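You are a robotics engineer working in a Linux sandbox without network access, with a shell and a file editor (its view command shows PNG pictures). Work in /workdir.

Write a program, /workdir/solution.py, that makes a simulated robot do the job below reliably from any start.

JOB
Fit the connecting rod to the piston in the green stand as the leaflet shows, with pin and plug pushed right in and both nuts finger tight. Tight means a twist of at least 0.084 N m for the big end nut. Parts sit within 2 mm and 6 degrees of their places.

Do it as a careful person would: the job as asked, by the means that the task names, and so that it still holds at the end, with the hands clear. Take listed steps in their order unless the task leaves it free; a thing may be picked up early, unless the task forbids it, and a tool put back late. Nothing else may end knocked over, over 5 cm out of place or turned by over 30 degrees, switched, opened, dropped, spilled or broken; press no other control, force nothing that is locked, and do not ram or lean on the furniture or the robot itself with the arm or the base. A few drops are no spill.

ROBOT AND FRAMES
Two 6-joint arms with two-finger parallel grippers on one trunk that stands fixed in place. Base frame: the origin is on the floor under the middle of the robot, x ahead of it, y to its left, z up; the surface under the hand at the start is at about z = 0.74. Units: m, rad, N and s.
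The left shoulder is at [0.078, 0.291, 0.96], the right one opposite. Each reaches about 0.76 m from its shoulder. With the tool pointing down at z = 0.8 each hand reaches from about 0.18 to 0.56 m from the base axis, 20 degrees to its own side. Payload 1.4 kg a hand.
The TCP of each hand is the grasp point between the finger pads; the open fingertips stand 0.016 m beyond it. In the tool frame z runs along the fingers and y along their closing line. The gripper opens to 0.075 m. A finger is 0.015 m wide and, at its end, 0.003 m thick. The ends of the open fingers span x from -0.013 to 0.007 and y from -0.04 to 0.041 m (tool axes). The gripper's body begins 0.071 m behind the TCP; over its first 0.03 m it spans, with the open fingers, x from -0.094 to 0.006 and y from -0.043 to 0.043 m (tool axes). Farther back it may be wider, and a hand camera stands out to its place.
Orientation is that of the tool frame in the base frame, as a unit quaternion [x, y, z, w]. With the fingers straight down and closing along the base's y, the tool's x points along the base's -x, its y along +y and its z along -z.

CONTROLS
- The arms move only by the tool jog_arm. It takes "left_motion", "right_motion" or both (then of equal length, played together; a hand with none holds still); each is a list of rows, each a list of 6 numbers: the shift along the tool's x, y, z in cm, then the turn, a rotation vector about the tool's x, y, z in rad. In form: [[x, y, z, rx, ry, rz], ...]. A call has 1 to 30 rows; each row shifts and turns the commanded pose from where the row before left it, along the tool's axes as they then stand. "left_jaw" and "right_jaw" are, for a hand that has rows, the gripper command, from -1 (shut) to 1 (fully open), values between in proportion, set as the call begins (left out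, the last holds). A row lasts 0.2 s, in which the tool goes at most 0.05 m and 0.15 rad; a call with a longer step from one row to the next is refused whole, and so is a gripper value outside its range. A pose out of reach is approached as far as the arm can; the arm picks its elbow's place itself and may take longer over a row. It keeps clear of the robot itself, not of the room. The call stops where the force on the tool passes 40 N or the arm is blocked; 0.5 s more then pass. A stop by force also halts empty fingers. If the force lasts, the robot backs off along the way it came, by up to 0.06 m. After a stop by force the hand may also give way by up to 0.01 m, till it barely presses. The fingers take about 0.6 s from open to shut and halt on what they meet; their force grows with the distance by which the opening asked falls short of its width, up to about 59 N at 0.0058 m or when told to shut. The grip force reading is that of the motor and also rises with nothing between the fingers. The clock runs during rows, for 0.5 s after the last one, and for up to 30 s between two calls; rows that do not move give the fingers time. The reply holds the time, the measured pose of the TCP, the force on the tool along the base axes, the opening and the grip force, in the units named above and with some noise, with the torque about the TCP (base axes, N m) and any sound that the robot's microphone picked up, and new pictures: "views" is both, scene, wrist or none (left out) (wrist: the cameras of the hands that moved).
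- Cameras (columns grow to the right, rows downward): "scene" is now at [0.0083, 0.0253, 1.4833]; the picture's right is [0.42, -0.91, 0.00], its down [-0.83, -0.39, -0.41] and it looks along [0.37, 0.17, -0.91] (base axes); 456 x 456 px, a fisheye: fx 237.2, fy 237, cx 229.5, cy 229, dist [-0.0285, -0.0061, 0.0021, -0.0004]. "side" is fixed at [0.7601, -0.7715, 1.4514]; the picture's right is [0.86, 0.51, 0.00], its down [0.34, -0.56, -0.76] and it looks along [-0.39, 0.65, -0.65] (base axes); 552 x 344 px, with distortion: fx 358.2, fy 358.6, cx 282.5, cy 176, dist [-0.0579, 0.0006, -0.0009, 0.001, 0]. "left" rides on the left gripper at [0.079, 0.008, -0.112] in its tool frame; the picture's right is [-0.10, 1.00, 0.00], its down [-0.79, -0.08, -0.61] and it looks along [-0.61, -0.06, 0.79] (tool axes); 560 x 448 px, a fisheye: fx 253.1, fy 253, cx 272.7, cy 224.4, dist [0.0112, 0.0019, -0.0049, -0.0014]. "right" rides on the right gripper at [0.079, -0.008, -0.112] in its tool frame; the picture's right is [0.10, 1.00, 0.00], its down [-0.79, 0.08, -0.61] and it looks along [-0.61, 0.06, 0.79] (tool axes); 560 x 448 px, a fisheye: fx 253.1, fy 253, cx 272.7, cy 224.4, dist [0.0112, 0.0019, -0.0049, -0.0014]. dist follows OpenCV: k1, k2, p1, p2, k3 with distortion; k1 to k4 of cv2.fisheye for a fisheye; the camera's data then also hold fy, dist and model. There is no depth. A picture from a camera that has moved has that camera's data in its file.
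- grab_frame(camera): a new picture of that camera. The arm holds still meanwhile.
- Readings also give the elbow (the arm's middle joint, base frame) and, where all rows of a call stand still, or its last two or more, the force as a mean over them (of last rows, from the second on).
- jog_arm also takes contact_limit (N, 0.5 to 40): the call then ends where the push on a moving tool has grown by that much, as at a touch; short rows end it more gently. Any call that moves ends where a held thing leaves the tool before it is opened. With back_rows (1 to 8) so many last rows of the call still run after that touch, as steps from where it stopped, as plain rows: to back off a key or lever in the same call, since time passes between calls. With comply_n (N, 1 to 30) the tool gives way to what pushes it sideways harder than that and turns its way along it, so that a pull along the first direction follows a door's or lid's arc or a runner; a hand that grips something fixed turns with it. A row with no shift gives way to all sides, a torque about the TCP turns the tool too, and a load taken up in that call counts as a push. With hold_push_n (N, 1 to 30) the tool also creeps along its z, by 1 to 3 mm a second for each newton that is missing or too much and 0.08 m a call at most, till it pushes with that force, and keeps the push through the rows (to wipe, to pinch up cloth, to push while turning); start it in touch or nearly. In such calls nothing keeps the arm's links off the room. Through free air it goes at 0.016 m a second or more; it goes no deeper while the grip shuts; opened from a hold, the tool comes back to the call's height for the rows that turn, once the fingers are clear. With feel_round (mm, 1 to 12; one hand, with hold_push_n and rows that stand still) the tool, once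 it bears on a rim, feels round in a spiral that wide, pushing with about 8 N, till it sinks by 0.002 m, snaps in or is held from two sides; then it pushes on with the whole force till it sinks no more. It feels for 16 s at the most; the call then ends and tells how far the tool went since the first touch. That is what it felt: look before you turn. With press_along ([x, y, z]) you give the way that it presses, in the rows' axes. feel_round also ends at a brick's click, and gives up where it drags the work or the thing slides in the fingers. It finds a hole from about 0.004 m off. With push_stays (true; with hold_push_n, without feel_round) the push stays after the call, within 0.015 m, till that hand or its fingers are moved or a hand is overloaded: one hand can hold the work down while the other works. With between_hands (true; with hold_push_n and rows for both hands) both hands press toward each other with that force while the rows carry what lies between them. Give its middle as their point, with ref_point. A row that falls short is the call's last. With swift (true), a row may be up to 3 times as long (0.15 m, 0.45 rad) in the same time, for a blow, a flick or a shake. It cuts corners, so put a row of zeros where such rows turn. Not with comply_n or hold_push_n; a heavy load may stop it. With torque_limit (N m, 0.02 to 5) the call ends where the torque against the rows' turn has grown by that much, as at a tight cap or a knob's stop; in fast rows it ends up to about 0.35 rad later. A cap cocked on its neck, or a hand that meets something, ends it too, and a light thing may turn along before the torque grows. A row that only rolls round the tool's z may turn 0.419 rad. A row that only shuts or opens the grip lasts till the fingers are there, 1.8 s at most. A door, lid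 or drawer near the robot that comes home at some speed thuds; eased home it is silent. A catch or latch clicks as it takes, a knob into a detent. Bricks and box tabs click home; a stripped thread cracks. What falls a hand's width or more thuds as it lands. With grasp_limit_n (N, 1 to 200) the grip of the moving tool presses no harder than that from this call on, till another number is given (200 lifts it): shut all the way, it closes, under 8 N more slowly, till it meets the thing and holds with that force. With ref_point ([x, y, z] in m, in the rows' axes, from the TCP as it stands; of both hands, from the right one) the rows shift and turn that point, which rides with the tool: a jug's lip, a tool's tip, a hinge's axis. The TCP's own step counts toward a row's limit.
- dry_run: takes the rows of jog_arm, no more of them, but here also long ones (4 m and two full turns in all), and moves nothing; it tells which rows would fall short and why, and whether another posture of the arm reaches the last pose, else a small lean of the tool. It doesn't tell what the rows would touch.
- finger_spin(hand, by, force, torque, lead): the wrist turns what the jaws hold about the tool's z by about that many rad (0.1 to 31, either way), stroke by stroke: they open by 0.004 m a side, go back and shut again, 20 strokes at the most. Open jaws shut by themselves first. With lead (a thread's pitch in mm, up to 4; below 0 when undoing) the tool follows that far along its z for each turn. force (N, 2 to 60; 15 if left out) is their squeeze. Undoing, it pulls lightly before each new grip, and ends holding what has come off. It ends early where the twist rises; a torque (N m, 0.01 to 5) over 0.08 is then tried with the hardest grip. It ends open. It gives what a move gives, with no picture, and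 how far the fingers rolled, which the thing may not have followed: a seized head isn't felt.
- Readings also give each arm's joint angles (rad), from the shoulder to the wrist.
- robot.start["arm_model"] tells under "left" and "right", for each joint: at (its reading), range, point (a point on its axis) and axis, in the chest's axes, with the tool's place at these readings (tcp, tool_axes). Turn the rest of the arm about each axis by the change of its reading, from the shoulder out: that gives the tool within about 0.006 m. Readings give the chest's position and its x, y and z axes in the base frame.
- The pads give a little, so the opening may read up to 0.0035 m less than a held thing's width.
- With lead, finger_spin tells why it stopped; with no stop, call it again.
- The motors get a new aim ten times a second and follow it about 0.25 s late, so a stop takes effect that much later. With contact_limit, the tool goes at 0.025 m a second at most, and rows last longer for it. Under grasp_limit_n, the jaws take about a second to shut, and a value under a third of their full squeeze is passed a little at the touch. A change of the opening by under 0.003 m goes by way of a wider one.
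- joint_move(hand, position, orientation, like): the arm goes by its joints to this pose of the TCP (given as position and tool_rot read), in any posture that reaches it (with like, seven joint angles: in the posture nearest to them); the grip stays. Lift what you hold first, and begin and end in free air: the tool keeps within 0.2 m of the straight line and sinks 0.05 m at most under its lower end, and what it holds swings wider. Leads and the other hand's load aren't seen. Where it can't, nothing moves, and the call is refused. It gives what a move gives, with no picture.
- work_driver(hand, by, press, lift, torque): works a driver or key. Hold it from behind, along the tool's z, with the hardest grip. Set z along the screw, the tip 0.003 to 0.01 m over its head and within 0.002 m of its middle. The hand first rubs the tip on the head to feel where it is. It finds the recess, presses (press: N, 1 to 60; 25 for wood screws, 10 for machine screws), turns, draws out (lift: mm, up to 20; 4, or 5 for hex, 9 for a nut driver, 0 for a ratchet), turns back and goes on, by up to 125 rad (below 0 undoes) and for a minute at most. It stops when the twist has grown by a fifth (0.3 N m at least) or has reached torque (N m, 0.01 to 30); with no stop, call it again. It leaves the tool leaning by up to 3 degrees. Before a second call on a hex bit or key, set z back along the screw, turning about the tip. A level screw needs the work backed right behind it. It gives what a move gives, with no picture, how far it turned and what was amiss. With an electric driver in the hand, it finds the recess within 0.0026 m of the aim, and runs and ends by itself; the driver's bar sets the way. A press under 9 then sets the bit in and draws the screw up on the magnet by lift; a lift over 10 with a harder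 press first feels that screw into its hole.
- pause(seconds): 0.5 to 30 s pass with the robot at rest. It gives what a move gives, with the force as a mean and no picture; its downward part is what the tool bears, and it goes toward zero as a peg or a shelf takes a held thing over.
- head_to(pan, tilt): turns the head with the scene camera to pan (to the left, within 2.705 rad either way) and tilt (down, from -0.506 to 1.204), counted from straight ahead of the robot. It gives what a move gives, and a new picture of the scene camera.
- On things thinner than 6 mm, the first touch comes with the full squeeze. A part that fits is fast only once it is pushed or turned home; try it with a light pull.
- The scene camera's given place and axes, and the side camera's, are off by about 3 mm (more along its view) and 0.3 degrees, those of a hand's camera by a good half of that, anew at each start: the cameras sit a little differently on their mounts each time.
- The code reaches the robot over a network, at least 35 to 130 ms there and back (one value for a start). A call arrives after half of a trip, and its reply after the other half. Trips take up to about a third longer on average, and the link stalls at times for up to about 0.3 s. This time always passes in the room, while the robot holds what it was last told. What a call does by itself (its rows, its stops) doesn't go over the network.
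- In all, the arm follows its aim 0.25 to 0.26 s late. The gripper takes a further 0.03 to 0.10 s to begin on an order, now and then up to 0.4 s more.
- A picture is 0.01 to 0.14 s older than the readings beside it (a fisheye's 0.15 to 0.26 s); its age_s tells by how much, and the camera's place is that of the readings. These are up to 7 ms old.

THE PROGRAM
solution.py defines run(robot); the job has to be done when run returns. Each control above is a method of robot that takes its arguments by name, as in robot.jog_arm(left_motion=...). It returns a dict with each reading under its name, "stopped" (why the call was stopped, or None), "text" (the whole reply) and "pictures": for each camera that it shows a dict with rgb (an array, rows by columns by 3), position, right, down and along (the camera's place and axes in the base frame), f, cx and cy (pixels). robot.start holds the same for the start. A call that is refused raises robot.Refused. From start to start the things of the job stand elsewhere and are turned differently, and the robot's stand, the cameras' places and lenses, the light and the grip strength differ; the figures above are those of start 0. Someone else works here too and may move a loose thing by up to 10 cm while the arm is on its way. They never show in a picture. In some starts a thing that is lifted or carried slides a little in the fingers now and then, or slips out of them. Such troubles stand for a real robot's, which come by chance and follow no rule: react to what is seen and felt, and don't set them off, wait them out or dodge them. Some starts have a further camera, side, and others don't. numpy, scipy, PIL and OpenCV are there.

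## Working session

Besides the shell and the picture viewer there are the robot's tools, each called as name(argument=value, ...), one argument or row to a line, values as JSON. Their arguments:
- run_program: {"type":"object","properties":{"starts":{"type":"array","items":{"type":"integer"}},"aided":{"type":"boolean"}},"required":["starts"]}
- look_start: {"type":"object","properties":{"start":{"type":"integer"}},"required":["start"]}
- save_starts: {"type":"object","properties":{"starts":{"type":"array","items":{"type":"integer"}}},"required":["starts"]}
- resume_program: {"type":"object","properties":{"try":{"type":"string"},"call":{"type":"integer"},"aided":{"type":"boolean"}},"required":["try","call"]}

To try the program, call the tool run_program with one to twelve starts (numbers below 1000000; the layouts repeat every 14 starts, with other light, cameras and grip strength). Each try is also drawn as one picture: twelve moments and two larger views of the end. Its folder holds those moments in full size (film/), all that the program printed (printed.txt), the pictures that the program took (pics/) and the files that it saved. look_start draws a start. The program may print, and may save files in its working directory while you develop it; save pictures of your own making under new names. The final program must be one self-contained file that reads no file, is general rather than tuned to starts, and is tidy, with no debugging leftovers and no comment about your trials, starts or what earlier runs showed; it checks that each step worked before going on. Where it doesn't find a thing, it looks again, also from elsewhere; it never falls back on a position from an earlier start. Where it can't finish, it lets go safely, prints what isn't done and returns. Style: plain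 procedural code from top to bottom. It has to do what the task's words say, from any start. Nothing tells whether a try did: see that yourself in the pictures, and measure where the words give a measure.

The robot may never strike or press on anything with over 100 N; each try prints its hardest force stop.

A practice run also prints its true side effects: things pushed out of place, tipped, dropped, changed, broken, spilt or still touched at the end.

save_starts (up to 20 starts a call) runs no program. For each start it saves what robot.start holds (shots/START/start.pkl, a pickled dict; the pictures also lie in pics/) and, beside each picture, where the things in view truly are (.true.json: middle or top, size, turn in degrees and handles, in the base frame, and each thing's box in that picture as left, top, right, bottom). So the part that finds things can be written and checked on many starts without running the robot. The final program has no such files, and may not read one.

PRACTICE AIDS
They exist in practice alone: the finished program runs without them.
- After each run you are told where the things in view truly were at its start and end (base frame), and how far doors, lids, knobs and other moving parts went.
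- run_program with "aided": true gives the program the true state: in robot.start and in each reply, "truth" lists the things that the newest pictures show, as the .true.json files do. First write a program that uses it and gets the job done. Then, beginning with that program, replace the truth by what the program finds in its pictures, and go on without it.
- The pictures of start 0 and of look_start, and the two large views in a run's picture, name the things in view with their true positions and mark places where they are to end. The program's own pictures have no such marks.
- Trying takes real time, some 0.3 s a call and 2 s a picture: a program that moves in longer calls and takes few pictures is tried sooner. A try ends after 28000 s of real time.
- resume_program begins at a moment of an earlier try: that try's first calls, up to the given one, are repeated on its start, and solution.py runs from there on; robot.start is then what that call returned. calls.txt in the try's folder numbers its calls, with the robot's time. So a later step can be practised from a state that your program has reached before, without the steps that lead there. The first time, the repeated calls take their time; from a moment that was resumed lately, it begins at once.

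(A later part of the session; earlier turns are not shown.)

```bash
cd /workdir; cat src/90_fit.py
```

```text
# ---------------------------------------------------------------- fitting the parts

def misfit(job, name, point=np.zeros(3)):
    """How far a point of a part is from its place, in mm along the stand's axes."""
    return (apply(inv(seat(job, name)) @ where(job, name), point) - point) / MM


def sight_work(job, arm, name):
    """Take a picture at the stand, and learn from it where the hand and the seat of a part are."""
    view, wandering = look(job, arm), slot(arm["hand"]).start + np.arange(6)
    job["cov"][wandering, wandering] += (0.6 * PLAY) ** 2
    for other in ["stand"] + dict(pin=["piston"], plug=["piston"], shell=["rod"]).get(name, []):
        sight(job, view, other)
    return view


def way_in(job, name):
    return job["at"]["stand"][:3, :3] @ (EX if name in ("pin", "plug") else -EZ)


def to_go(job, name, point=np.zeros(3)):
    """How many mm a point of a part has still to go along its way in."""
    return (apply(seat(job, name), point) - apply(where(job, name), point)) @ way_in(job, name) / MM


def before_seat(job, name, mm):
    return pose(p=-mm * MM * way_in(job, name)) @ seat(job, name)


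def sight_offered(job, arm, doubt):
    """Check the held part against the stand, allowing so many times the usual doubt about how it sits."""
    usual = [(0.5, 0.3, 1.5), (1, 6, 0.2)] if arm["holds"] == "rod" else [(1.5, 0.3, 1.5), (1.5, 4, 1.5)]
    return sight_held(job, sight_work(job, arm, arm["holds"]), *doubt * np.array(usual))


def offer(job, arm, mm):
    """Bring the held part to so many mm before its seat, checking it against the stand in pictures on the way."""
    name = arm["holds"]
    travel(job, arm, seat(job, name) @ STANDOFF[kind(name)] @ inv(arm["grip"]), exact=True)
    if not (sight_offered(job, arm, 1) or sight_offered(job, arm, 3)):
        return False
    follow(job, arm, line(tool_at(arm), before_seat(job, name, mm) @ inv(arm["grip"]), 4))
    if not sight_offered(job, arm, 0.35):
        sight_offered(job, arm, 1.5)
    log('near', misfit(job, name), between(seat(job, name), where(job, name))[3:] / DEG, lag(arm))
    return True


def press(job, arm, point, step, force, sway=0.0):
    """Move a point of the tool by a step while pushing with a force, and sway it sideways by so many N."""
    n = 14 if sway else 4 + int(norm(step) / 0.003)
    share = np.minimum(np.arange(1, n + 1) / (n - 3), 1)[:, None]
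    way, side = unit(force), job["at"]["stand"][:3, 1]
    sways = np.array([[*side, 0, 0, 0], [*np.cross(way, side) * 1.4, 0, 0, 0], [0, 0, 0, *EZ * 0.2 * abs(way[2])]])
    loads = np.r_[force, 0, 0, 0] * np.minimum(np.arange(1, n + 1) / 2, 1)[:, None]
    loads[1:-1] += sway * np.sin(np.arange(n - 2)[:, None] * np.pi / 3 + [0, 1.6, 0.8]) @ sways
    bear(job, arm, pose(p=share * step) @ tool_at(arm), point, loads)


def work_in(job, arm, point, goal, way, efforts):
    """Push a point of the tool along a way to a goal, with the next effort (force, sway) each time it sticks.

    Returns the mm that it lacks."""
    def lacking():
        return (goal - apply(tool_at(arm), point)) @ way / MM

    for force, sway in efforts:
        left = np.inf
        while 0.3 < lacking() < left - 1.5:
            left = lacking()
            aside = goal - apply(tool_at(arm), point) - left * MM * way
            press(job, arm, point, 0.7 * aside + min(left + 1, 2 if sway else 6) * MM * way, force * way, sway)
            log('  work', force, sway, (apply(tool_at(arm), point) - goal) @ job["at"]["stand"][:3, :3] * 1e3)
    return lacking()


def work_part(job, arm, point, mm, efforts):
    """Push the held part in till a point of it is so many mm before its seat; returns the mm that it lacks."""
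    name = arm["holds"]
    return work_in(job, arm, apply(arm["grip"], point), apply(before_seat(job, name, mm), point), way_in(job, name), efforts)


def enter(job, arm, point, entry, inside, efforts):
    """Start a point of the held part through a narrow entry and on till it is inside, both in mm before its seat.

    Where it lands on an edge, it is drawn back and tried a little to the side."""
    name = arm["holds"]
    way, side = way_in(job, name), seat(job, name)[:3, 1]
    short = 1.2 * (kind(name) == "nut")  # a nut that lands on its stud slides away from the arm when pushed
    for a, b in ((0, 0), (-2, 0), (2, 0), (0, 2), (0, -2), (-3.5, 0), (3.5, 0)):
        tip = apply(arm["grip"], point)
        target = apply(before_seat(job, name, entry), point) + ((a - short) * np.cross(way, side) + b * side) * MM
        if way[2] < -0.5:
            arc_down = unit(point_rates(arm, tip)[:3, 1])
            trim(job, arm, tip, target - 3.5 * MM * arc_down, arc_down, 3.5)
            lower(job, arm, tip, to_go(job, name, point) - entry + 5)
        else:
            all(trim(job, arm, tip, target + mm * MM * way, way, 1.5, across) for mm, across in ((-2.5, 1.5), (-0.5, 1), (2, 1.3)))
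        log('enter', a, b, misfit(job, name, point))
        goal = target + (entry - inside) * MM * way
        if work_in(job, arm, tip, goal, way, efforts) < 1 and norm(np.cross(apply(tool_at(arm), tip) - goal, way)) < 5.5 * MM:
            return True
        follow(job, arm, line(tool_at(arm), before_seat(job, name, entry + 6) @ inv(arm["grip"]), 3))
        if not sight_offered(job, arm, 0.7):
            break
    return False


def withdraw(job, arm, x, z, **options):
    """Move the hand by so many mm along the stand's x and z."""
    T = tool_at(arm)
    follow(job, arm, line(T, pose(p=job["at"]["stand"][:3, :3] @ [x * MM, 0, z * MM]) @ T, 6), **options)


def poke(job, arm, end, start, efforts):
    """Push with the shut fingertips along the bore to an end, from so many mm before it. Returns the mm it lacks."""
    way, R = way_in(job, "pin"), job["at"]["stand"][:3, :3] @ tool_axes(0, 52 * DEG)
    T = pose(R, end - (start + 6) * MM * way - R @ CORNER)
    if norm(between(tool_at(arm), T)[:3]) > 0.05 or norm(between(tool_at(arm), T)[3:]) > 0.3:
        travel(job, use(job, arm), pose(p=-0.025 * way) @ T, gap=40, exact=True)
        sight_work(job, arm, "plug")
    set_gap(job, arm, 0)
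    follow(job, arm, line(tool_at(arm), T, 4))
    all(trim(job, arm, CORNER, end - mm * MM * way, way, 1.5, 2) for mm in np.linspace(start + 2, 0, 2 + int(start / 6)))
    lacking = work_in(job, arm, CORNER, end + 2 * MM * way, way, efforts) - 2
    withdraw(job, arm, -35, 5)
    return lacking


def step_aside(job, arm):
    """Take the hand's camera to where it sees how far things stand out of the piston's mouth."""
    mouth, way = apply(seat(job, "pin"), EX * (FACE_X - 8) * MM), way_in(job, "pin")
    aside = rot(EZ * np.sign(bearing(mouth, arm["base"]) - bearing(way)) * 50 * DEG) @ way - 0.3 * EZ
    T, _ = viewpoint(job, arm, mouth, aside, 0.19, margin=0.015)
    travel(job, use(job, arm), tool_at(arm) if T is None else T, gap=75)


def insert(job, arm):
    """Bring the held part into its seat, or as far as the fingers can follow. False if it does not go in."""
    name, origin = arm["holds"], np.zeros(3)
    lightly, firmly = [(0.5, 0), (1.5, 0), (2.5, 0), (2, 1)], [(1, 0), (2.5, 0), (4, 1), (6, 1.5)]
    if name == "rod":
        return (offer(job, arm, 33) and enter(job, arm, origin, 26, 21, lightly[:2])
                and enter(job, arm, EZ * 90 * MM, 15, 10.5, firmly)
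                and work_part(job, arm, EZ * 90 * MM, 2.5, firmly) < 10)
    if name == "pin":
        return (offer(job, arm, 52) and enter(job, arm, EX * 20.5 * MM, 47.7, 42, lightly)
                and work_part(job, arm, -EX * 10 * MM, 23.5, firmly) < 12)
    if name == "plug":
        fingers_at_face = apply(SEAT[name] @ inv(arm["grip"]), CORNER)[0] / MM - FACE_X
        return (offer(job, arm, 22) and enter(job, arm, EX * 10 * MM, 19, 14, lightly)
                and enter(job, arm, EX * 10 * MM, 11.2, 7, lightly[:2] + [(1.5, 0.7)])
                and work_part(job, arm, origin, fingers_at_face - 0.5, [(1, 0), (3, 0), (3, 0.7)]) < 2)
    if name == "shell":
        return offer(job, arm, 20) and enter(job, arm, origin, 11, 8, [(0.3, 0), (1, 0.7)])
    if name == "cap":
        return (offer(job, arm, 47) and enter(job, arm, origin, 40, 34, lightly)
                and work_part(job, arm, origin, 3.5, firmly + [(7, 2)]) < 2)
    return (offer(job, arm, 24) and enter(job, arm, origin, 16, 11, lightly[:2])
            and work_part(job, arm, origin, 9.5, lightly[:1]) < 4)


def copper_in_mouth(job, view):
    """Whether the plug's head shows in the piston's mouth."""
    ring = rot(EX * np.arange(12)[:, None] * np.pi / 6) @ EY * MM
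    pixels = project(view, apply(job["at"]["piston"] @ shift(FACE_X - 2, 0, BORE_Z), [6 * ring, 12 * ring]))
    colours = np.log(lookup(view["image"], pixels) + 6)
    head, around = np.median(colours[..., 0] - colours[..., 2], axis=1)
    log('  copper', head - around)
    return head - around > 0.5


def in_work(job, arm, name):
    """Look whether a part that was let go is about as far in as it should be, and note how it sits."""
    T = before_seat(job, name, max(to_go(job, name), 0))
    doubt = ([4, 0.5, 0.5], 1.5) if name in RACK else ([1, 1, 4], [4, 3, 3])
    doubt = ([0.8, 0.8, 1.5], [1.5, 1.5, 25]) if kind(name) == "nut" else doubt
    believe(job, name, T, spread(*doubt, both(T[:3, :3])))
    view = sight_work(job, arm, name)
    seen = sight(job, view, name, dict(pin=0.5, plug=0.3).get(name, 0.55))
    log('in_work', name, seen, misfit(job, name), between(seat(job, name), where(job, name))[3:] / DEG, truth(job, name))
    return copper_in_mouth(job, view) if name == "plug" else seen


def is_home(job, name):
    """Whether a part was last seen at its seat. The shell may lie a little askew, since the cap levels it."""
    off = between(seat(job, name), job["at"][name])
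    return to_go(job, name) < 1.6 and norm(off[:3]) < 4.5 * MM and norm(off[3:]) < (12 if name == "shell" else 5) * DEG


def push_pin(job, arm):
    """Push the pin in till its end is at the piston's face; the plug takes it the rest of the way."""
    mouth = apply(seat(job, "pin"), EX * (FACE_X - 1) * MM)
    lacking = poke(job, arm, mouth, max(to_go(job, "pin") - 6, 2), [(0.5, 0), (3, 0), (6, 1), (9, 2)])
    job["at"]["pin"] = before_seat(job, "pin", lacking + 7.7)
    return lacking < 2


def push_plug(job, arm):
    """Push the plug in, and the pin ahead of it, till they stop."""
    poke(job, arm, apply(seat(job, "plug"), -EX * 10 * MM), max(to_go(job, "plug"), 3) + 2, [(1, 0), (4, 0), (8, 0.7)])
    job["at"]["plug"] = seat(job, "plug")


# ---------------------------------------------------------------- turning the nuts

def stroke_plan(job, name):
    """An arm, and tool poses in the seat's frame that take it clockwise round a nut by one or two of its flats."""
    plans = []
    for arm, span, lean in itertools.product(ready_arms(job), (120, 60), (50, 56, 62, 68)):
        yaws = np.arange(span - 100, 101, 5)[:, None] - np.arange(0, span + 1, 7.5)
        sweeps = pose(rot(EZ * DEG * yaws[..., None])) @ grasp_pose((5, 0, 11), lean)
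        spare = joints_for(arm, seat(job, name) @ shift(z=15) @ sweeps)[1].min(1)
        if spare.max() > 0.05:
            plans.append((min(spare.max(), 0.28) + 0.002 * (span - lean), arm, sweeps[spare.argmax()]))
            log('strokes', arm['hand'], span, lean, spare.max())
    if not plans:
        raise Unfinished("no hand can turn the " + name)
    return max(plans, key=lambda plan: plan[0])[1:]


def stroke(job, arm, sweep, feel):
    """Grip the nut and turn it. To feel is to go in short steps, till the nut stays behind and spreads the fingers.

    A steady pull keeps the rod from rocking, which would walk the pin out.
    Returns the poses that the tool went through, and whether the nut stayed behind."""
    pull, gaps = -4.5 * way_in(job, "pin") - 0.5 * EZ, []
    for first, end in itertools.pairwise([0, *range(1, len(sweep) + 1, 2)] if feel else [0, len(sweep)]):
        follow(job, arm, sweep[first:end], gap=0, wait=0 if gaps else 3, force=pull, grasp_limit_n=30)
        gaps.append(arm["gap"])
        spread_out = gaps[-1] > max(min(gaps), 12.1) + 0.6
        if spread_out or gaps[-1] < 9:
            break
    log('  stroke', np.array(gaps), between(sweep[end - 1], tool_at(arm)) * 1e3)
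    relax(job, arm)
    return sweep[:end], spread_out


def tighten(job, name):
    """Turn a nut down its stud, stroke by stroke, till it sits on the cap and the fingers' grip turns it no more.

    To spread the fingers it has to resist with twice the twist that counts as tight."""
    arm, strokes = stroke_plan(job, name)
    half, lead, missed, by_corners, tight = len(strokes) // 2, np.zeros(3), 0, False, False
    travel(job, use(job, arm), seat(job, name) @ shift(z=22) @ strokes[half], gap=28, exact=True)
    sight_work(job, arm, name)
    follow(job, arm, line(tool_at(arm), seat(job, name) @ strokes[half], 4) + list(seat(job, name) @ strokes[half::-1]))
    for n in range(800 // len(strokes)):
        unseen = (n % 4 == 0 or tight or missed) and not in_work(job, arm, name)
        if tight or unseen and missed > 1:
            break
        sweep = seat(job, name) @ (strokes[:-4] if by_corners else strokes)  # a shorter stroke brings the flats round
        trim(job, arm, TIP, apply(sweep[0], TIP), sweep[0][:3, 1], 4, 3)
        sweep, tight = stroke(job, arm, sweep, to_go(job, name) < 1.7 or missed)
        missed, by_corners = (missed + 1) * (arm["gap"] < 9), arm["gap"] > 13.5 and not by_corners
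        job["at"][name] = shift(z=-PITCH * (len(sweep) - 1) / 48) @ job["at"][name]
        follow(job, arm, pose(p=np.linspace(0, lead, len(sweep))) @ sweep[::-1], gap=28, wait=1)
        lead = np.clip(lead + 0.7 * (apply(sweep[0], TIP) - apply(tool_at(arm), TIP)), -8 * MM, 8 * MM)
        log('  back', between(sweep[0], tool_at(arm)) * 1e3, lead * 1e3)
    follow(job, arm, seat(job, name) @ pose(p=np.linspace(0, 25 * MM * EZ, half)) @ strokes[:half])
    if unseen and missed > 1:
        lose(job, name, apply(job["at"]["stand"], -0.06 * EX))
    return tight and to_go(job, name) < 1.6


# ---------------------------------------------------------------- the job

def put_back(job, arm):
    """Lay the held thing down where it was picked up."""
    travel(job, arm, shift(z=25) @ arm["taken"], exact=True)
    put_down(job, arm, arm["taken"])


def at_stand(job, name):
    return name in job["at"] and norm(misfit(job, name)) < 80 and where(job, name)[2, 3] > BENCH + 0.035


def let_go(job, arm):
    """Open the fingers; at the stand, draw back to where the part can be seen."""
    name = arm["holds"]
    job["bringer"][name] = arm["hand"]
    release(job, arm)
    if not at_stand(job, name):
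        return lose(job, name, job["at"][name][:3, 3])
    job["at"][name] = before_seat(job, name, to_go(job, name) if name in RACK else 8.2 * (kind(name) == "nut"))
    withdraw(job, arm, *dict(rod=(-40, 0), pin=(-30, 0), plug=(-15, 0), nut=(-5, 22)).get(kind(name), (-30, 15)))
    if name == "rod":
        set_gap(job, arm, 75)


def advance(job, name):
    """One try at fitting a part, from wherever it is now. True if it is then home."""
    if holder(job, name) or not at_stand(job, name):
        arm = holder(job, name) or pick(job, name)
        checkpoint(job, name)
        if not insert(job, arm):
            follow(job, arm, line(tool_at(arm), seat(job, name) @ STANDOFF[kind(name)] @ inv(arm["grip"]), 5))
            return put_back(job, arm)
        let_go(job, arm)
    if kind(name) == "nut":
        return tighten(job, name)
    arm = job[job["bringer"][name]]
    if name == "pin" and to_go(job, name) < 36:  # it went deep enough in the fingers for the bore to bear it
        return push_pin(job, arm)
    if name == "plug":
        push_plug(job, arm)
    if name in RACK:
        step_aside(job, arm)
    elif norm(between(tool_at(arm), job["at"][name])[:3]) > 0.12:
        travel(job, use(job, arm), seat(job, name) @ shift(-40, 0, 15) @ grasp_pose(FITTING_GRASP[name][0], 60), gap=75)
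    if not in_work(job, arm, name):
        return lose(job, name, apply(job["at"]["stand"], -0.06 * EX))
    checkpoint(job, name + 'in')
    if name in RACK:
        return push_pin(job, arm) if name == "pin" else is_home(job, name)
    if is_home(job, name):
        return True
    grasp(job, name, next(plan for plan in fitting_grasps(job, name) if plan["arm"] is arm))
    return False


def fit_part(job, name):
    """Fit a part and check that it is home, trying again where it is not."""
    for _ in range(7):
        try:
            if advance(job, name):
                job["fitted"].append(name)
                believe(job, name, seat(job, name), spread([0.5, 0.5, 0.2], 0.3))
                checkpoint(job, name + 'done')
                return
        except Slipped as trouble:
            print("Trying again: %s." % trouble)
            log('SLIPPED', name)
            let_go(job, holder(job, name))
        except (Unfinished, job["robot"].Refused) as trouble:
            print("Trying again: %s." % trouble)
            log(traceback.format_exc(limit=-3))
        if name in job["bringer"] and name not in job["at"]:  # it is nowhere on the bench, so look in the work again
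            job["at"][name] = before_seat(job, name, 38 * (name == "pin"))
    raise Unfinished("the %s would not go home" % name)


def refit_plug(job):
    """Turning a nut rocks the rod, which can walk pin and plug out, so they are pushed home once more."""
    job["fitted"].remove("plug")
    job["at"]["plug"] = before_seat(job, "plug", 10)
    fit_part(job, "plug")


def stand_back(job, arm):
    """Lay down what the hand still holds and take it clear of the work."""
    try:
        if arm["holds"]:
            put_back(job, arm)
        park(job, arm)
    except (Unfinished, job["robot"].Refused) as trouble:
        print("The %s hand stays where it is: %s." % (arm["hand"], trouble))
        job["robot"].jog_arm(**{arm["hand"] + "_motion": [[0] * 6] * 4, arm["hand"] + "_jaw": 1})


def run(robot):
    job = make_job(robot)
    try:
        for hand in HANDS:
            anchor(job, job[hand], job[hand]["read"])
        find_stand(job)
        find_leaflet(job)
        survey(job, loose(job))
        for hand in HANDS:
            calibrate(job, use(job, job[hand]))
        checkpoint(job, 'cal')
        for name in SEAT:
            fit_part(job, name)
            if kind(name) == "nut":
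                refit_plug(job)
        print("All parts are fitted.")
    except (Unfinished, robot.Refused) as trouble:
        print("Stopped: %s. Not fitted: %s." % (trouble, ", ".join(name for name in SEAT if name not in job["fitted"])))
        log(traceback.format_exc())
    for hand in HANDS:
        stand_back(job, job[hand])
```

```bash
cd /workdir; cat src/10_math.py src/20_mesh.py src/30_shapes.py src/40_vision.py
```

```text
import itertools

import cv2
import numpy as np
from scipy.spatial.transform import Rotation

HANDS = ("left", "right")
MM = 0.001
DEG = np.pi / 180
BENCH = 0.74
EX, EY, EZ = np.eye(3)
TIP = 13.8 * MM * EZ  # the middle of the fingertips, in the tool's frame
CORNER = np.array([-6.5, 0, 15.5]) * MM  # their corner that leads when the tool leans
STEEL, COPPER, GREEN, BLACK, CREAM, UNSEEN = range(6)


# ---------------------------------------------------------------- poses

def unit(v):
    v = np.asarray(v, float)
    return v / (np.linalg.norm(v, axis=-1, keepdims=True) + 1e-12)


def norm(v):
    return np.linalg.norm(v, axis=-1)


def skew(v):
    return np.cross(np.eye(3), np.asarray(v, float)[..., None, :])


def rot(vector):
    angle, K = norm(vector)[..., None, None], skew(unit(vector))
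    return np.eye(3) + np.sin(angle) * K + (1 - np.cos(angle)) * K @ K


def rotvec(R):
    return Rotation.from_matrix(R).as_rotvec()


def pose(R=np.eye(3), p=(0, 0, 0)):
    T = np.zeros(np.broadcast_shapes(np.shape(R)[:-2], np.shape(p)[:-1]) + (4, 4))
    T[..., :3, :3], T[..., :3, 3], T[..., 3, 3] = R, p, 1
    return T


def shift(x=0.0, y=0.0, z=0.0):
    """A shift given in mm."""
    return pose(p=np.array([x, y, z]) * MM)


def turn(vector, about=np.zeros(3)):
    R = rot(vector)
    return pose(R, about - R @ about)


def inv(T):
    return pose(T[:3, :3].T, -T[:3, :3].T @ T[:3, 3])


def apply(T, points):
    return np.asarray(points) @ T[:3, :3].T + T[:3, 3]


def square(M):
    """The rotation nearest to M."""
    u, _, vt = np.linalg.svd(M)
    return u @ vt


def nudge(T, d):
    """T shifted by d[:3] and turned by d[3:] about its own origin, both in base axes."""
    return pose(rot(d[..., 3:]) @ T[..., :3, :3], T[..., :3, 3] + d[..., :3])


def between(A, B):
    """The d for which nudge(A, d) is B."""
    return np.r_[B[:3, 3] - A[:3, 3], rotvec(B[:3, :3] @ A[:3, :3].T)]


def carried(lever):
    """Takes a nudge about one point to the same nudge told about a point that lies a lever away."""
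    A = np.zeros(lever.shape[:-1] + (6, 6)) + np.eye(6)
    A[..., :3, 3:] = -skew(lever)
    return A


def both(R):
    """A rotation that acts on both halves of a nudge."""
    return np.block([[R, 0 * R], [0 * R, R]])


def spread(mm, degrees, through=np.eye(6)):
    """Covariance of a nudge, from its usual sizes along and about the axes."""
    root = through * np.r_[np.ones(3) * mm * MM, np.ones(3) * degrees * DEG]
    return root @ root.T


def tool_axes(heading, lean, roll=0.0):
    """Fingers that lean from straight down toward a heading; the camera trails below them."""
    return rot(EZ * heading) @ rot(-EY * lean) @ np.diag([-1.0, 1, -1]) @ rot(EZ * roll)


# ---------------------------------------------------------------- meshes

def loft(rings, paint, closed=False):
    """A solid whose skin runs through a row of equal polygons (mm): its triangles and its edges."""
    rings = np.asarray(rings, float) * MM
    n, m = rings.shape[:2]
    corners = rings.reshape(-1, 3)
    faces = [[i * m + j, i * m + (j + 1) % m, (i + 1) % n * m + (j + 1) % m, (i + 1) % n * m + j]
             for i in range(n if closed else n - 1) for j in range(m)]
    if not closed:
        faces += [list(range(m))[::-1], list(range((n - 1) * m, n * m))]
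    owner = np.array([k for k, f in enumerate(faces) for _ in f[2:]])
    tri = corners[[[f[0], f[i], f[i + 1]] for f in faces for i in range(1, len(f) - 1)]]
    area = np.cross(tri[:, 1] - tri[:, 0], tri[:, 2] - tri[:, 0]) * np.sign(np.linalg.det(tri).sum())
    normal = np.zeros((len(faces), 3))
    np.add.at(normal, owner, area / MM ** 2)
    normal = unit(normal)
    sides = {}
    for k, f in enumerate(faces):
        for a, b in zip(f, f[1:] + f[:1]):
            sides.setdefault((min(a, b), max(a, b)), []).append(k)
    return dict(tri=tri, normal=normal[owner], sign=np.sign((area * normal[owner]).sum(1)),
                tri_paint=np.full(len(tri), paint), edge=corners[list(sides)],
                flanks=normal[list(sides.values())], paint=np.full(len(sides), paint))


def join(*solids):
    return {key: np.concatenate([s[key] for s in solids]) for key in solids[0]}


def placed(solid, T):
    return dict(solid, tri=apply(T, solid["tri"]), edge=apply(T, solid["edge"]),
                normal=solid["normal"] @ T[:3, :3].T, flanks=solid["flanks"] @ T[:3, :3].T)


def plate(outline, x0, x1, paint):
    """An outline in y and z, drawn out along x."""
    return loft([[(x, y, z) for y, z in outline] for x in (x0, x1)], paint)


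def cuboid(x, y, z, paint):
    return plate([(y[0], z[0]), (y[1], z[0]), (y[1], z[1]), (y[0], z[1])], *x, paint)


def round_z(profile, paint, at=(0, 0), n=24):
    """A profile in radius and z, turned about an upright axis."""
    return loft([[(at[0] + r * np.cos(a), at[1] + r * np.sin(a), z) for r, z in profile]
                 for a in np.arange(n) * 2 * np.pi / n], paint, closed=True)


def round_x(profile, paint, half=0):
    """A profile in radius and x, turned about x: all round, or its upper (1) or lower (-1) half."""
    angles = np.linspace(0, half * np.pi, 17) if half else np.arange(24) * np.pi / 12
    return loft([[(x, r * np.cos(a), r * np.sin(a)) for r, x in profile] for a in angles], paint, closed=not half)


def tube(inner, outer, start, end):
    return [(inner, start), (outer, start), (outer, end), (inner, end)]


def hexagon(flats, z0, z1, paint, at=(0, 0), phase=0.0):
    r = flats / np.sqrt(3)
    return loft([[(at[0] + r * np.cos(a), at[1] + r * np.sin(a), z) for a in phase + np.arange(6) * np.pi / 3]
                 for z in (z0, z1)], paint)


def mirrored(half):
    return half + [(-y, z) for y, z in half[::-1]]


# ---------------------------------------------------------------- the things of the job, in mm
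# Each has the axes of the stand when it is fitted: x the way the pin goes in, y from post to post, z up.

BORE_Z, JOINT_Z, CAP_TOP, STUD_Y, FACE_X, PITCH = 45.4, 151.4, 175.3, 26.15, -27.2, 1.25
LEAFLET_LEAN = shift(z=5) @ turn(EY * 30.3 * DEG)


def arc(radius, z, side):
    return [(-radius * np.cos(a), z + side * radius * np.sin(a)) for a in np.linspace(0, np.pi, 17)]


def stand_mesh():
    pieces = [cuboid((-42.16, 42.16), (-72, 72), (0, 13), GREEN), round_z(tube(29.1, 32.93, 13, 23), CREAM, n=40)]
    pocket = mirrored([(16.1, 127.2), (16.1, 148.42), (12.7, 148.42), (10.16, 144.2), (10.16, 135.5)])
    for side in (1, -1):
        pieces.append(cuboid((-16.17, 16.17), (side * 33.7, side * 47.43), (13, 148.42), GREEN))
        pieces.append(loft([[(x, side * y, z) for x, z in pocket] for y in (27.5, 33.7)], STEEL))
        pieces += [hexagon(10.08, 13, 19.4, STEEL, (x, side * 60.53)) for x in (-29.23, 29.23)]
    return join(*pieces)


def piston_mesh():
    def wall(radius, side):
        start = np.arcsin(13.08 / radius)
        return [(radius * np.cos(a), side * radius * np.sin(a)) for a in np.linspace(start, np.pi - start, 18)]

    crown = [(np.clip(30.12 * np.cos(a), FACE_X, -FACE_X), 30.12 * np.sin(a)) for a in np.arange(48) * np.pi / 24]
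    pieces = [loft([[(x, y, z) for x, y in crown] for z in (14, 55.7)], STEEL),
              placed(round_x(tube(0.01, 9.11, FACE_X - 0.02, FACE_X + 1), STEEL), shift(z=BORE_Z))]
    for side in (1, -1):
        skirt = wall(30.12, side) + wall(26.17, side)[::-1]
        pieces.append(loft([[(x, y, z) for x, y in skirt] for z in (55.6, 67.77)], STEEL))
        pieces.append(plate(mirrored([(12.9, 55.5), (9.13, 58.6)]), side * 10.37, side * 27.17, STEEL))
    solid = join(*pieces)
    solid["paint"][(np.abs(solid["edge"][..., 2] / MM - 55.6) < 0.2).all(1)] = UNSEEN
    return solid


def rod_mesh():
    big_end = mirrored([(33, 106), (33, 90.3), (21.2, 90.3), (10.15, 79.6)]) + arc(17.05, 106, -1)
    eye = [(8.2, 7.7), (9.3, 8.7), (12.2, 8.7), (13.35, 7.5)]
    stud = [(0.01, 106), (3.8, 106), (3.8, 145), (2.8, 146), (0.01, 146)]
    return join(plate(big_end, -9.1, 9.1, STEEL), plate(mirrored([(6.55, 9), (9.6, 79.61)]), -5.1, 5.1, STEEL),
                round_x(eye + [(r, -x) for r, x in eye[::-1]], STEEL),
                *[round_z(stud, UNSEEN, (0, y), 12) for y in (-STUD_Y, STUD_Y)])


def shell_mesh(half=-1, flange=10.2):
    side = [(14.55, 12.55), (20, 12.55), (20, flange), (16.9, flange)]
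    return round_x([(r, -x) for r, x in side] + side[::-1], COPPER, half)


def cap_mesh():
    outline = mirrored([(33, 0), (33, 23.8), (19.34, 23.8), (19.34, 16.5), (9.1, 22.8)]) + arc(16.5, 0, 1)
    holes = [round_z(tube(0.01, 4.56, 22.8, 23.81), STEEL, (0, y), 16) for y in (-STUD_Y, STUD_Y)]
    return join(plate(outline, -9.33, 9.33, STEEL), shell_mesh(1, 9.33), *holes)


def hand_mesh(gap):
    sections = [(13.84, 6.25, -6.37, 3.02), (-15, 8.31, -27.39, 6.15), (-45, 8.57, -45.38, 18.28),
                (-60, 9.55, -75.78, 23.23)]
    fingers = [loft([[(x, side * (gap / 2 + y), z) for x, y in ((a, 0), (a, thick), (b, 0.6 * thick), (b, 0))]
                     for z, a, b, thick in sections], BLACK) for side in (1, -1)]
    return join(*fingers, cuboid((-94, 2), (-46, 46), (-80, -63), UNSEEN))


MESH = dict(
    stand=stand_mesh(), piston=piston_mesh(), rod=rod_mesh(), shell=shell_mesh(), cap=cap_mesh(),
    pin=round_x([(5.4, -20.5), (7.05, -20.5), (7.9, -19.65), (7.9, 19.65), (7.05, 20.5), (5.4, 20.5)], STEEL),
    plug=round_x([(0.01, -10), (7.7, -10), (8.15, -9.5), (8.15, -3), (4.73, -3), (4.73, 8.5), (3.3, 10), (0.01, 10)],
                 COPPER),
    nut=join(hexagon(13.2, 0, 12.5, BLACK), round_z(tube(0.01, 4.85, 11.5, 12.51), BLACK, n=16)),
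    block=join(cuboid((-27.5, 27.5), (-72, 72), (0, 9), CREAM),
               *[cuboid((-12.9, 12.9), (y - 1.3, y + 1.3), (9, 12.4), CREAM) for y in (-30.9, -59.7)]),
    leaflet=join(placed(cuboid((0, 3), (-211, 211), (0, 302), CREAM), LEAFLET_LEAN),
                 cuboid((0, 193), (-211, 211), (0, 3), UNSEEN)))

BOXES = dict(
    stand=[((-43, -72, 0), (43, 72, 20)), ((-16.5, 27.5, 0), (16.5, 47.5, 148.5)),
           ((-16.5, -47.5, 0), (16.5, -27.5, 148.5))],
    piston=[((-27.5, -30, 0), (27.5, 30, 68))],
    rod=[((-9, -12, -12), (9, 12, 82)), ((-9.5, -33, 84), (9.5, 33, 106)), ((-4, -30, 106), (4, 30, 146))],
    shell=[((-12.5, -20, -20), (12.5, 20, 0))], cap=[((-12.5, -33, 0), (12.5, 33, 24))],
    pin=[((-20.5, -8, -8), (20.5, 8, 8))], plug=[((-10, -8, -8), (10, 8, 8))],
    nut=[((-7.5, -6.5, 0), (7.5, 6.5, 12.5))], block=[((-28, -73, 0), (28, 73, 10))])


# ---------------------------------------------------------------- cameras

def make_view(picture, camera_pose):
    """A picture with the pose of its camera; 'masks' lists meshes that hide things in it."""
    image = picture["rgb"].astype(np.float32)
    fine = image - cv2.GaussianBlur(image, (0, 0), 1.5)
    grain = 1.5 * np.median(np.abs(fine[image.sum(2) > 60]))
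    return dict(image=image, grain=max(grain, 0.7), T=camera_pose, masks=[], edges=[], dist=np.array(picture["dist"]),
                focal=np.array([picture["f"], picture["fy"]]), centre=np.array([picture["cx"], picture["cy"]]))


def stated_pose(picture):
    return pose(square(np.array([picture["right"], picture["down"], picture["along"]]).T), picture["position"])


def fisheye(view, angle):
    k, a2 = view["dist"], angle ** 2
    return 1 + a2 * (k[0] + a2 * (k[1] + a2 * (k[2] + a2 * k[3])))


def project(view, points):
    p = (points - view["T"][:3, 3]) @ view["T"][:3, :3]
    r = np.hypot(p[..., 0], p[..., 1]) + 1e-12
    angle = np.minimum(np.arctan2(r, p[..., 2]), 1.4)
    return p[..., :2] * (angle * fisheye(view, angle) / r)[..., None] * view["focal"] + view["centre"]


def rays(view, pixels):
    d = (pixels - view["centre"]) / view["focal"]
    angle = r = np.minimum(norm(d), 1.3)
    for _ in range(4):
        angle = r / fisheye(view, angle)
    local = np.concatenate([unit(d) * np.sin(angle)[..., None], np.cos(angle)[..., None]], -1)
    return local @ view["T"][:3, :3].T


def on_level(view, pixels, z):
    """Where the pixels' rays meet a level plane."""
    d, eye = rays(view, pixels), view["T"][:3, 3]
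    return eye + d * ((z - eye[2]) / np.minimum(d[..., 2], -1e-3))[..., None]


def in_frame(view, pixels, border=4):
    size = np.array(view["image"].shape[1::-1])
    inside = ((pixels > border) & (pixels < size - 1 - border)).all(-1)
    return inside & (norm((pixels - view["centre"]) / view["focal"]) < 1.04)


def lookup(image, pixels):
    pixels = pixels.astype(np.float32)
    return cv2.remap(image, pixels[..., 0], pixels[..., 1], cv2.INTER_LINEAR, borderMode=cv2.BORDER_REPLICATE)


# ---------------------------------------------------------------- fitting meshes to the edges in pictures

def hidden(eye, points, solid, slack=0.4 * MM):
    """Which points the solid hides from the eye."""
    corners = solid["tri"] - eye
    volume = np.linalg.det(corners)
    front = ((corners[:, 0] * solid["normal"]).sum(1) < 0) & (np.abs(volume) > 1e-13)
    corners = corners[front]
    dual = np.cross(corners[:, [1, 2, 0]], corners[:, [2, 0, 1]]) / volume[front, None, None]
    sight = points - eye
    sight = (sight - slack * unit(sight)).T
    a, b, c = (dual[:, i] @ sight for i in range(3))
    return solid["sign"][front] @ ((a > 0) & (b > 0) & (c > 0) & (a + b + c > 1)) > 0


def edge_samples(view, solid, masks=(), spacing=3.0):
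    """Points on the visible edges of a placed solid, with each edge's outward normal in the picture."""
    eye = view["T"][:3, 3]
    facing = np.einsum("efk,ek->ef", solid["flanks"], eye - solid["edge"].mean(1)) > 0
    rim = facing[:, 0] != facing[:, 1]
    crease = facing.all(1) & ((solid["flanks"][:, 0] * solid["flanks"][:, 1]).sum(1) < 0.85)
    chosen = np.flatnonzero((rim | crease) & (solid["paint"] != UNSEEN))
    ends = project(view, solid["edge"][chosen])
    length = norm(ends[:, 1] - ends[:, 0]) + 1e-6
    run = np.cumsum(length)
    marks = np.arange(spacing / 2, run[-1], spacing)
    which = np.searchsorted(run, marks)
    index, share = chosen[which], 1 - (run[which] - marks) / length[which]
    a, b = solid["edge"][index, 0], solid["edge"][index, 1]
    point = a + share[:, None] * (b - a)
    lifted = point + 0.05 * MM * unit(solid["flanks"][index].sum(1))
    pixel = project(view, point)
    normal = unit(project(view, point + 0.1 * MM * unit(b - a)) - pixel)[:, ::-1] * [1, -1]
    normal *= np.where(((project(view, lifted) - pixel) * normal).sum(1) < 0, -1, 1)[:, None]
    keep = in_frame(view, pixel)
    for other in (solid, *masks, *view["masks"]):
        keep[keep] = ~hidden(eye, lifted[keep], other)
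    found = dict(point=point, pixel=pixel, normal=normal, rim=rim[index], paint=solid["paint"][index],
                 index=index, share=share)
    return {key: value[keep] for key, value in found.items()}


def edge_offsets(view, samples, reach):
    """For each sample, how far along its normal the picture has an edge, and how clear that is (0 to 1)."""
    normal, step = samples["normal"], 0.5
    offsets = np.arange(-reach - 1.5, reach + 1.6, step)
    line = samples["pixel"][:, None] + offsets[:, None] * normal[:, None]
    tangent = (normal[:, ::-1] * [1, -1])[:, None]
    profile = sum(lookup(view["image"], line + side * tangent) for side in (-1.2, 0, 1.2)) / 3
    profile = profile ** 2 / (2 * profile.mean((1, 2), keepdims=True) + 2)
    slope = profile[:, 3:] - profile[:, :-3]
    grey = slope.mean(2, keepdims=True)
    slope = np.sqrt(grey[..., 0] ** 2 + 3 * ((slope - grey) ** 2).mean(2))
    before, here, after = slope[:, :-2], slope[:, 1:-1], slope[:, 2:]
    offsets = (offsets[3:] + offsets[:-3])[1:-1] / 2
    clear = here ** 2 / (here ** 2 + (2 + 2 * view["grain"]) ** 2)
    merit = ((here >= before) & (here > after)) * clear * here ** 0.3 * np.exp(-(offsets / reach) ** 2)
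    best = (np.arange(len(merit)), merit.argmax(1))
    peak = 0.5 * (after - before)[best] / np.maximum((2 * here - before - after)[best], 1e-6)
    return offsets[best[1]] + step * np.clip(peak, -0.5, 0.5), clear[best] ** 2 * (merit[best] > 0)


def crowded(samples):
    """Samples with another edge so near that the picture blurs the two into one."""
    apart = samples["pixel"][None] - samples["pixel"][:, None]
    normal = samples["normal"]
    across = np.abs((apart * normal[:, None]).sum(2))
    return ((across > 0.6) & (across < 2.8) & (norm(apart) < 3.2) & (np.abs(normal @ normal.T) > 0.9)).any(1)


def pixel_rates(view, samples, about):
    """How far each sample moves along its normal (px) as its solid is nudged about a point."""
    point, normal = samples["point"], samples["normal"]
    rate = np.stack([((project(view, point + 1e-5 * e) - samples["pixel"]) * normal).sum(1) for e in np.eye(3)], 1)
    return np.hstack([rate, np.cross(point - about, rate)]) / 1e-5


def edge_terms(view, solid, masks, reach):
    """Samples of a placed solid, their offsets to the picture's edges (px), and their weights."""
    samples = edge_samples(view, solid, masks, spacing=2.0 if reach < 3 else 3.0)
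    if "only" in view:
        keep = samples["rim"] & (samples["paint"] == view["only"])
        samples = {key: value[keep] for key, value in samples.items()}
    if not len(samples["point"]):
        return samples, np.zeros(0), np.zeros(0)
    offset, clear = edge_offsets(view, samples, reach)
    trust = np.where(crowded(samples), 0.15, 1.0) * np.where(samples["rim"], 1.0, 0.5)
    samples["match"] = np.sqrt(clear) * np.exp(-0.5 * (offset / 0.7) ** 2)
    samples["trust"] = trust
    return samples, offset, clear * trust


def fit(views, solid, guess, covariance, masks=(), reaches=(7, 5, 4, 3, 2.5, 2, 2), begin=None):
    """The pose of a solid, near the guess, that lays its edges on those in the views.

    Returns the pose, the information that the pictures hold about it, and the share of edges that match."""
    T = guess if begin is None else begin
    stiffness = np.linalg.inv(covariance)
    for reach in reaches:
        here = placed(solid, T)
        terms = [(view, *edge_terms(view, here, masks, reach)) for view in views]
        terms = [t for t in terms if len(t[2])]
        if sum(len(t[2]) for t in terms) < 8:
            return guess, np.zeros((6, 6)), 0.0
        rates = np.vstack([pixel_rates(view, samples, T[:3, 3]) for view, samples, _, _ in terms])
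        offset, weight = (np.concatenate([t[i] for t in terms]) for i in (2, 3))
        step = np.zeros(6)
        for scale in reach * np.array([0.6, 0.4, 0.25, 0.25]):
            w = weight / (1 + ((offset - rates @ step) / scale) ** 2) ** 2 / (0.3 * reach) ** 2
            information = rates.T @ (rates * w[:, None])
            step = np.linalg.solve(information + stiffness, rates.T @ (w * offset) + stiffness @ between(T, guess))
        T = nudge(T, step)
    match, trust = (np.concatenate([t[1][key] for t in terms]) for key in ("match", "trust"))
    return T, information, float(match @ trust / trust.sum())


def search(view, solid, guess, covariance, masks):
    """Like fit, from several beginnings where the guess may be many pixels off."""
    middle = apply(guess, solid["edge"].mean((0, 1)))
    pixel = project(view, middle)
    rates = (project(view, middle + 1e-4 * np.eye(3)) - pixel).T / 1e-4 @ carried(middle - guess[:3, 3])[:3]
    doubt = np.sqrt(np.linalg.eigvalsh(rates @ covariance @ rates.T)[-1])
    masks = [m for m in masks if overlap(view, placed(solid, guess), m, 3 * doubt + 8)]
    samples = edge_samples(view, placed(solid, guess), masks)
    if doubt < 2.5 or not len(samples["point"]):
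        return fit([view], solid, guess, covariance, masks, reaches=(5, 4, 3, 2.5, 2, 2))
    steps = likely_shifts(view, samples, int(min(3 * doubt, 60)))
    fits = [fit([view], solid, guess, covariance, masks, begin=swung(view, guess, pixel, step)) for step in steps]
    return max(fits, key=lambda f: f[2] - 0.004 * between(guess, f[0]) @ np.linalg.solve(covariance, between(guess, f[0])))


def overlap(view, a, b, border):
    a, b = project(view, a["edge"][:, 0]), project(view, b["edge"][:, 0])
    return (a.min(0) < b.max(0) + border).all() and (b.min(0) < a.max(0) + border).all()


def edge_maps(view):
    """The cosine and sine of twice the direction of the picture's edges, scaled by how clear they are."""
    if not view["edges"]:
        image = cv2.GaussianBlur(view["image"], (0, 0), 0.8)
        dx, dy = (cv2.Sobel(image, cv2.CV_32F, *order) / 8 for order in ((1, 0), (0, 1)))
        xx, xy, yy = (dx * dx).sum(2), (dx * dy).sum(2), (dy * dy).sum(2)
        floor = 3 * (1 + view["grain"]) ** 2
        view["edges"] = [cv2.GaussianBlur(np.float32(x / (xx + yy + floor)), (0, 0), 1.0) for x in (xx - yy, 2 * xy)]
    return view["edges"]


def gathered(shade, pixels, weights, reach):
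    """For each shift up to the reach, what the weighted pixels gather from a one-channel image."""
    spots = np.round(pixels).astype(int)
    low = spots.min(0)
    stamp = np.zeros(np.ptp(spots, axis=0)[::-1] + 1, np.float32)
    np.add.at(stamp, tuple((spots - low).T[::-1]), weights)
    size = np.array(stamp.shape[::-1]) + 2 * reach
    patch = cv2.warpAffine(shade, np.c_[np.eye(2), reach - low], tuple(map(int, size)), flags=cv2.INTER_NEAREST)
    return cv2.matchTemplate(patch, stamp, cv2.TM_CCORR)


def likely_shifts(view, samples, reach):
    """No shift, and the two shifts (px) that lay the samples best on the picture's edges."""
    x, y = samples["normal"].T
    total = sum(gathered(shade, samples["pixel"], weights, reach)
                for shade, weights in zip(edge_maps(view), (x * x - y * y, 2 * x * y)))
    steps = [np.zeros(2)]
    for _ in range(2):
        at = cv2.minMaxLoc(total)[3]
        cv2.circle(total, at, 6, -1e9, -1)
        steps += [np.subtract(at, reach)] * int(norm(np.subtract(at, reach)) > 3)
    return steps


def swung(view, T, pixel, step):
    """T swung about the camera so that what showed at a pixel shows a step away."""
    a, b = rays(view, np.array([pixel, pixel + step]))
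    return turn(unit(np.cross(a, b)) * np.arccos(min(a @ b, 1)), view["T"][:3, 3]) @ T
```

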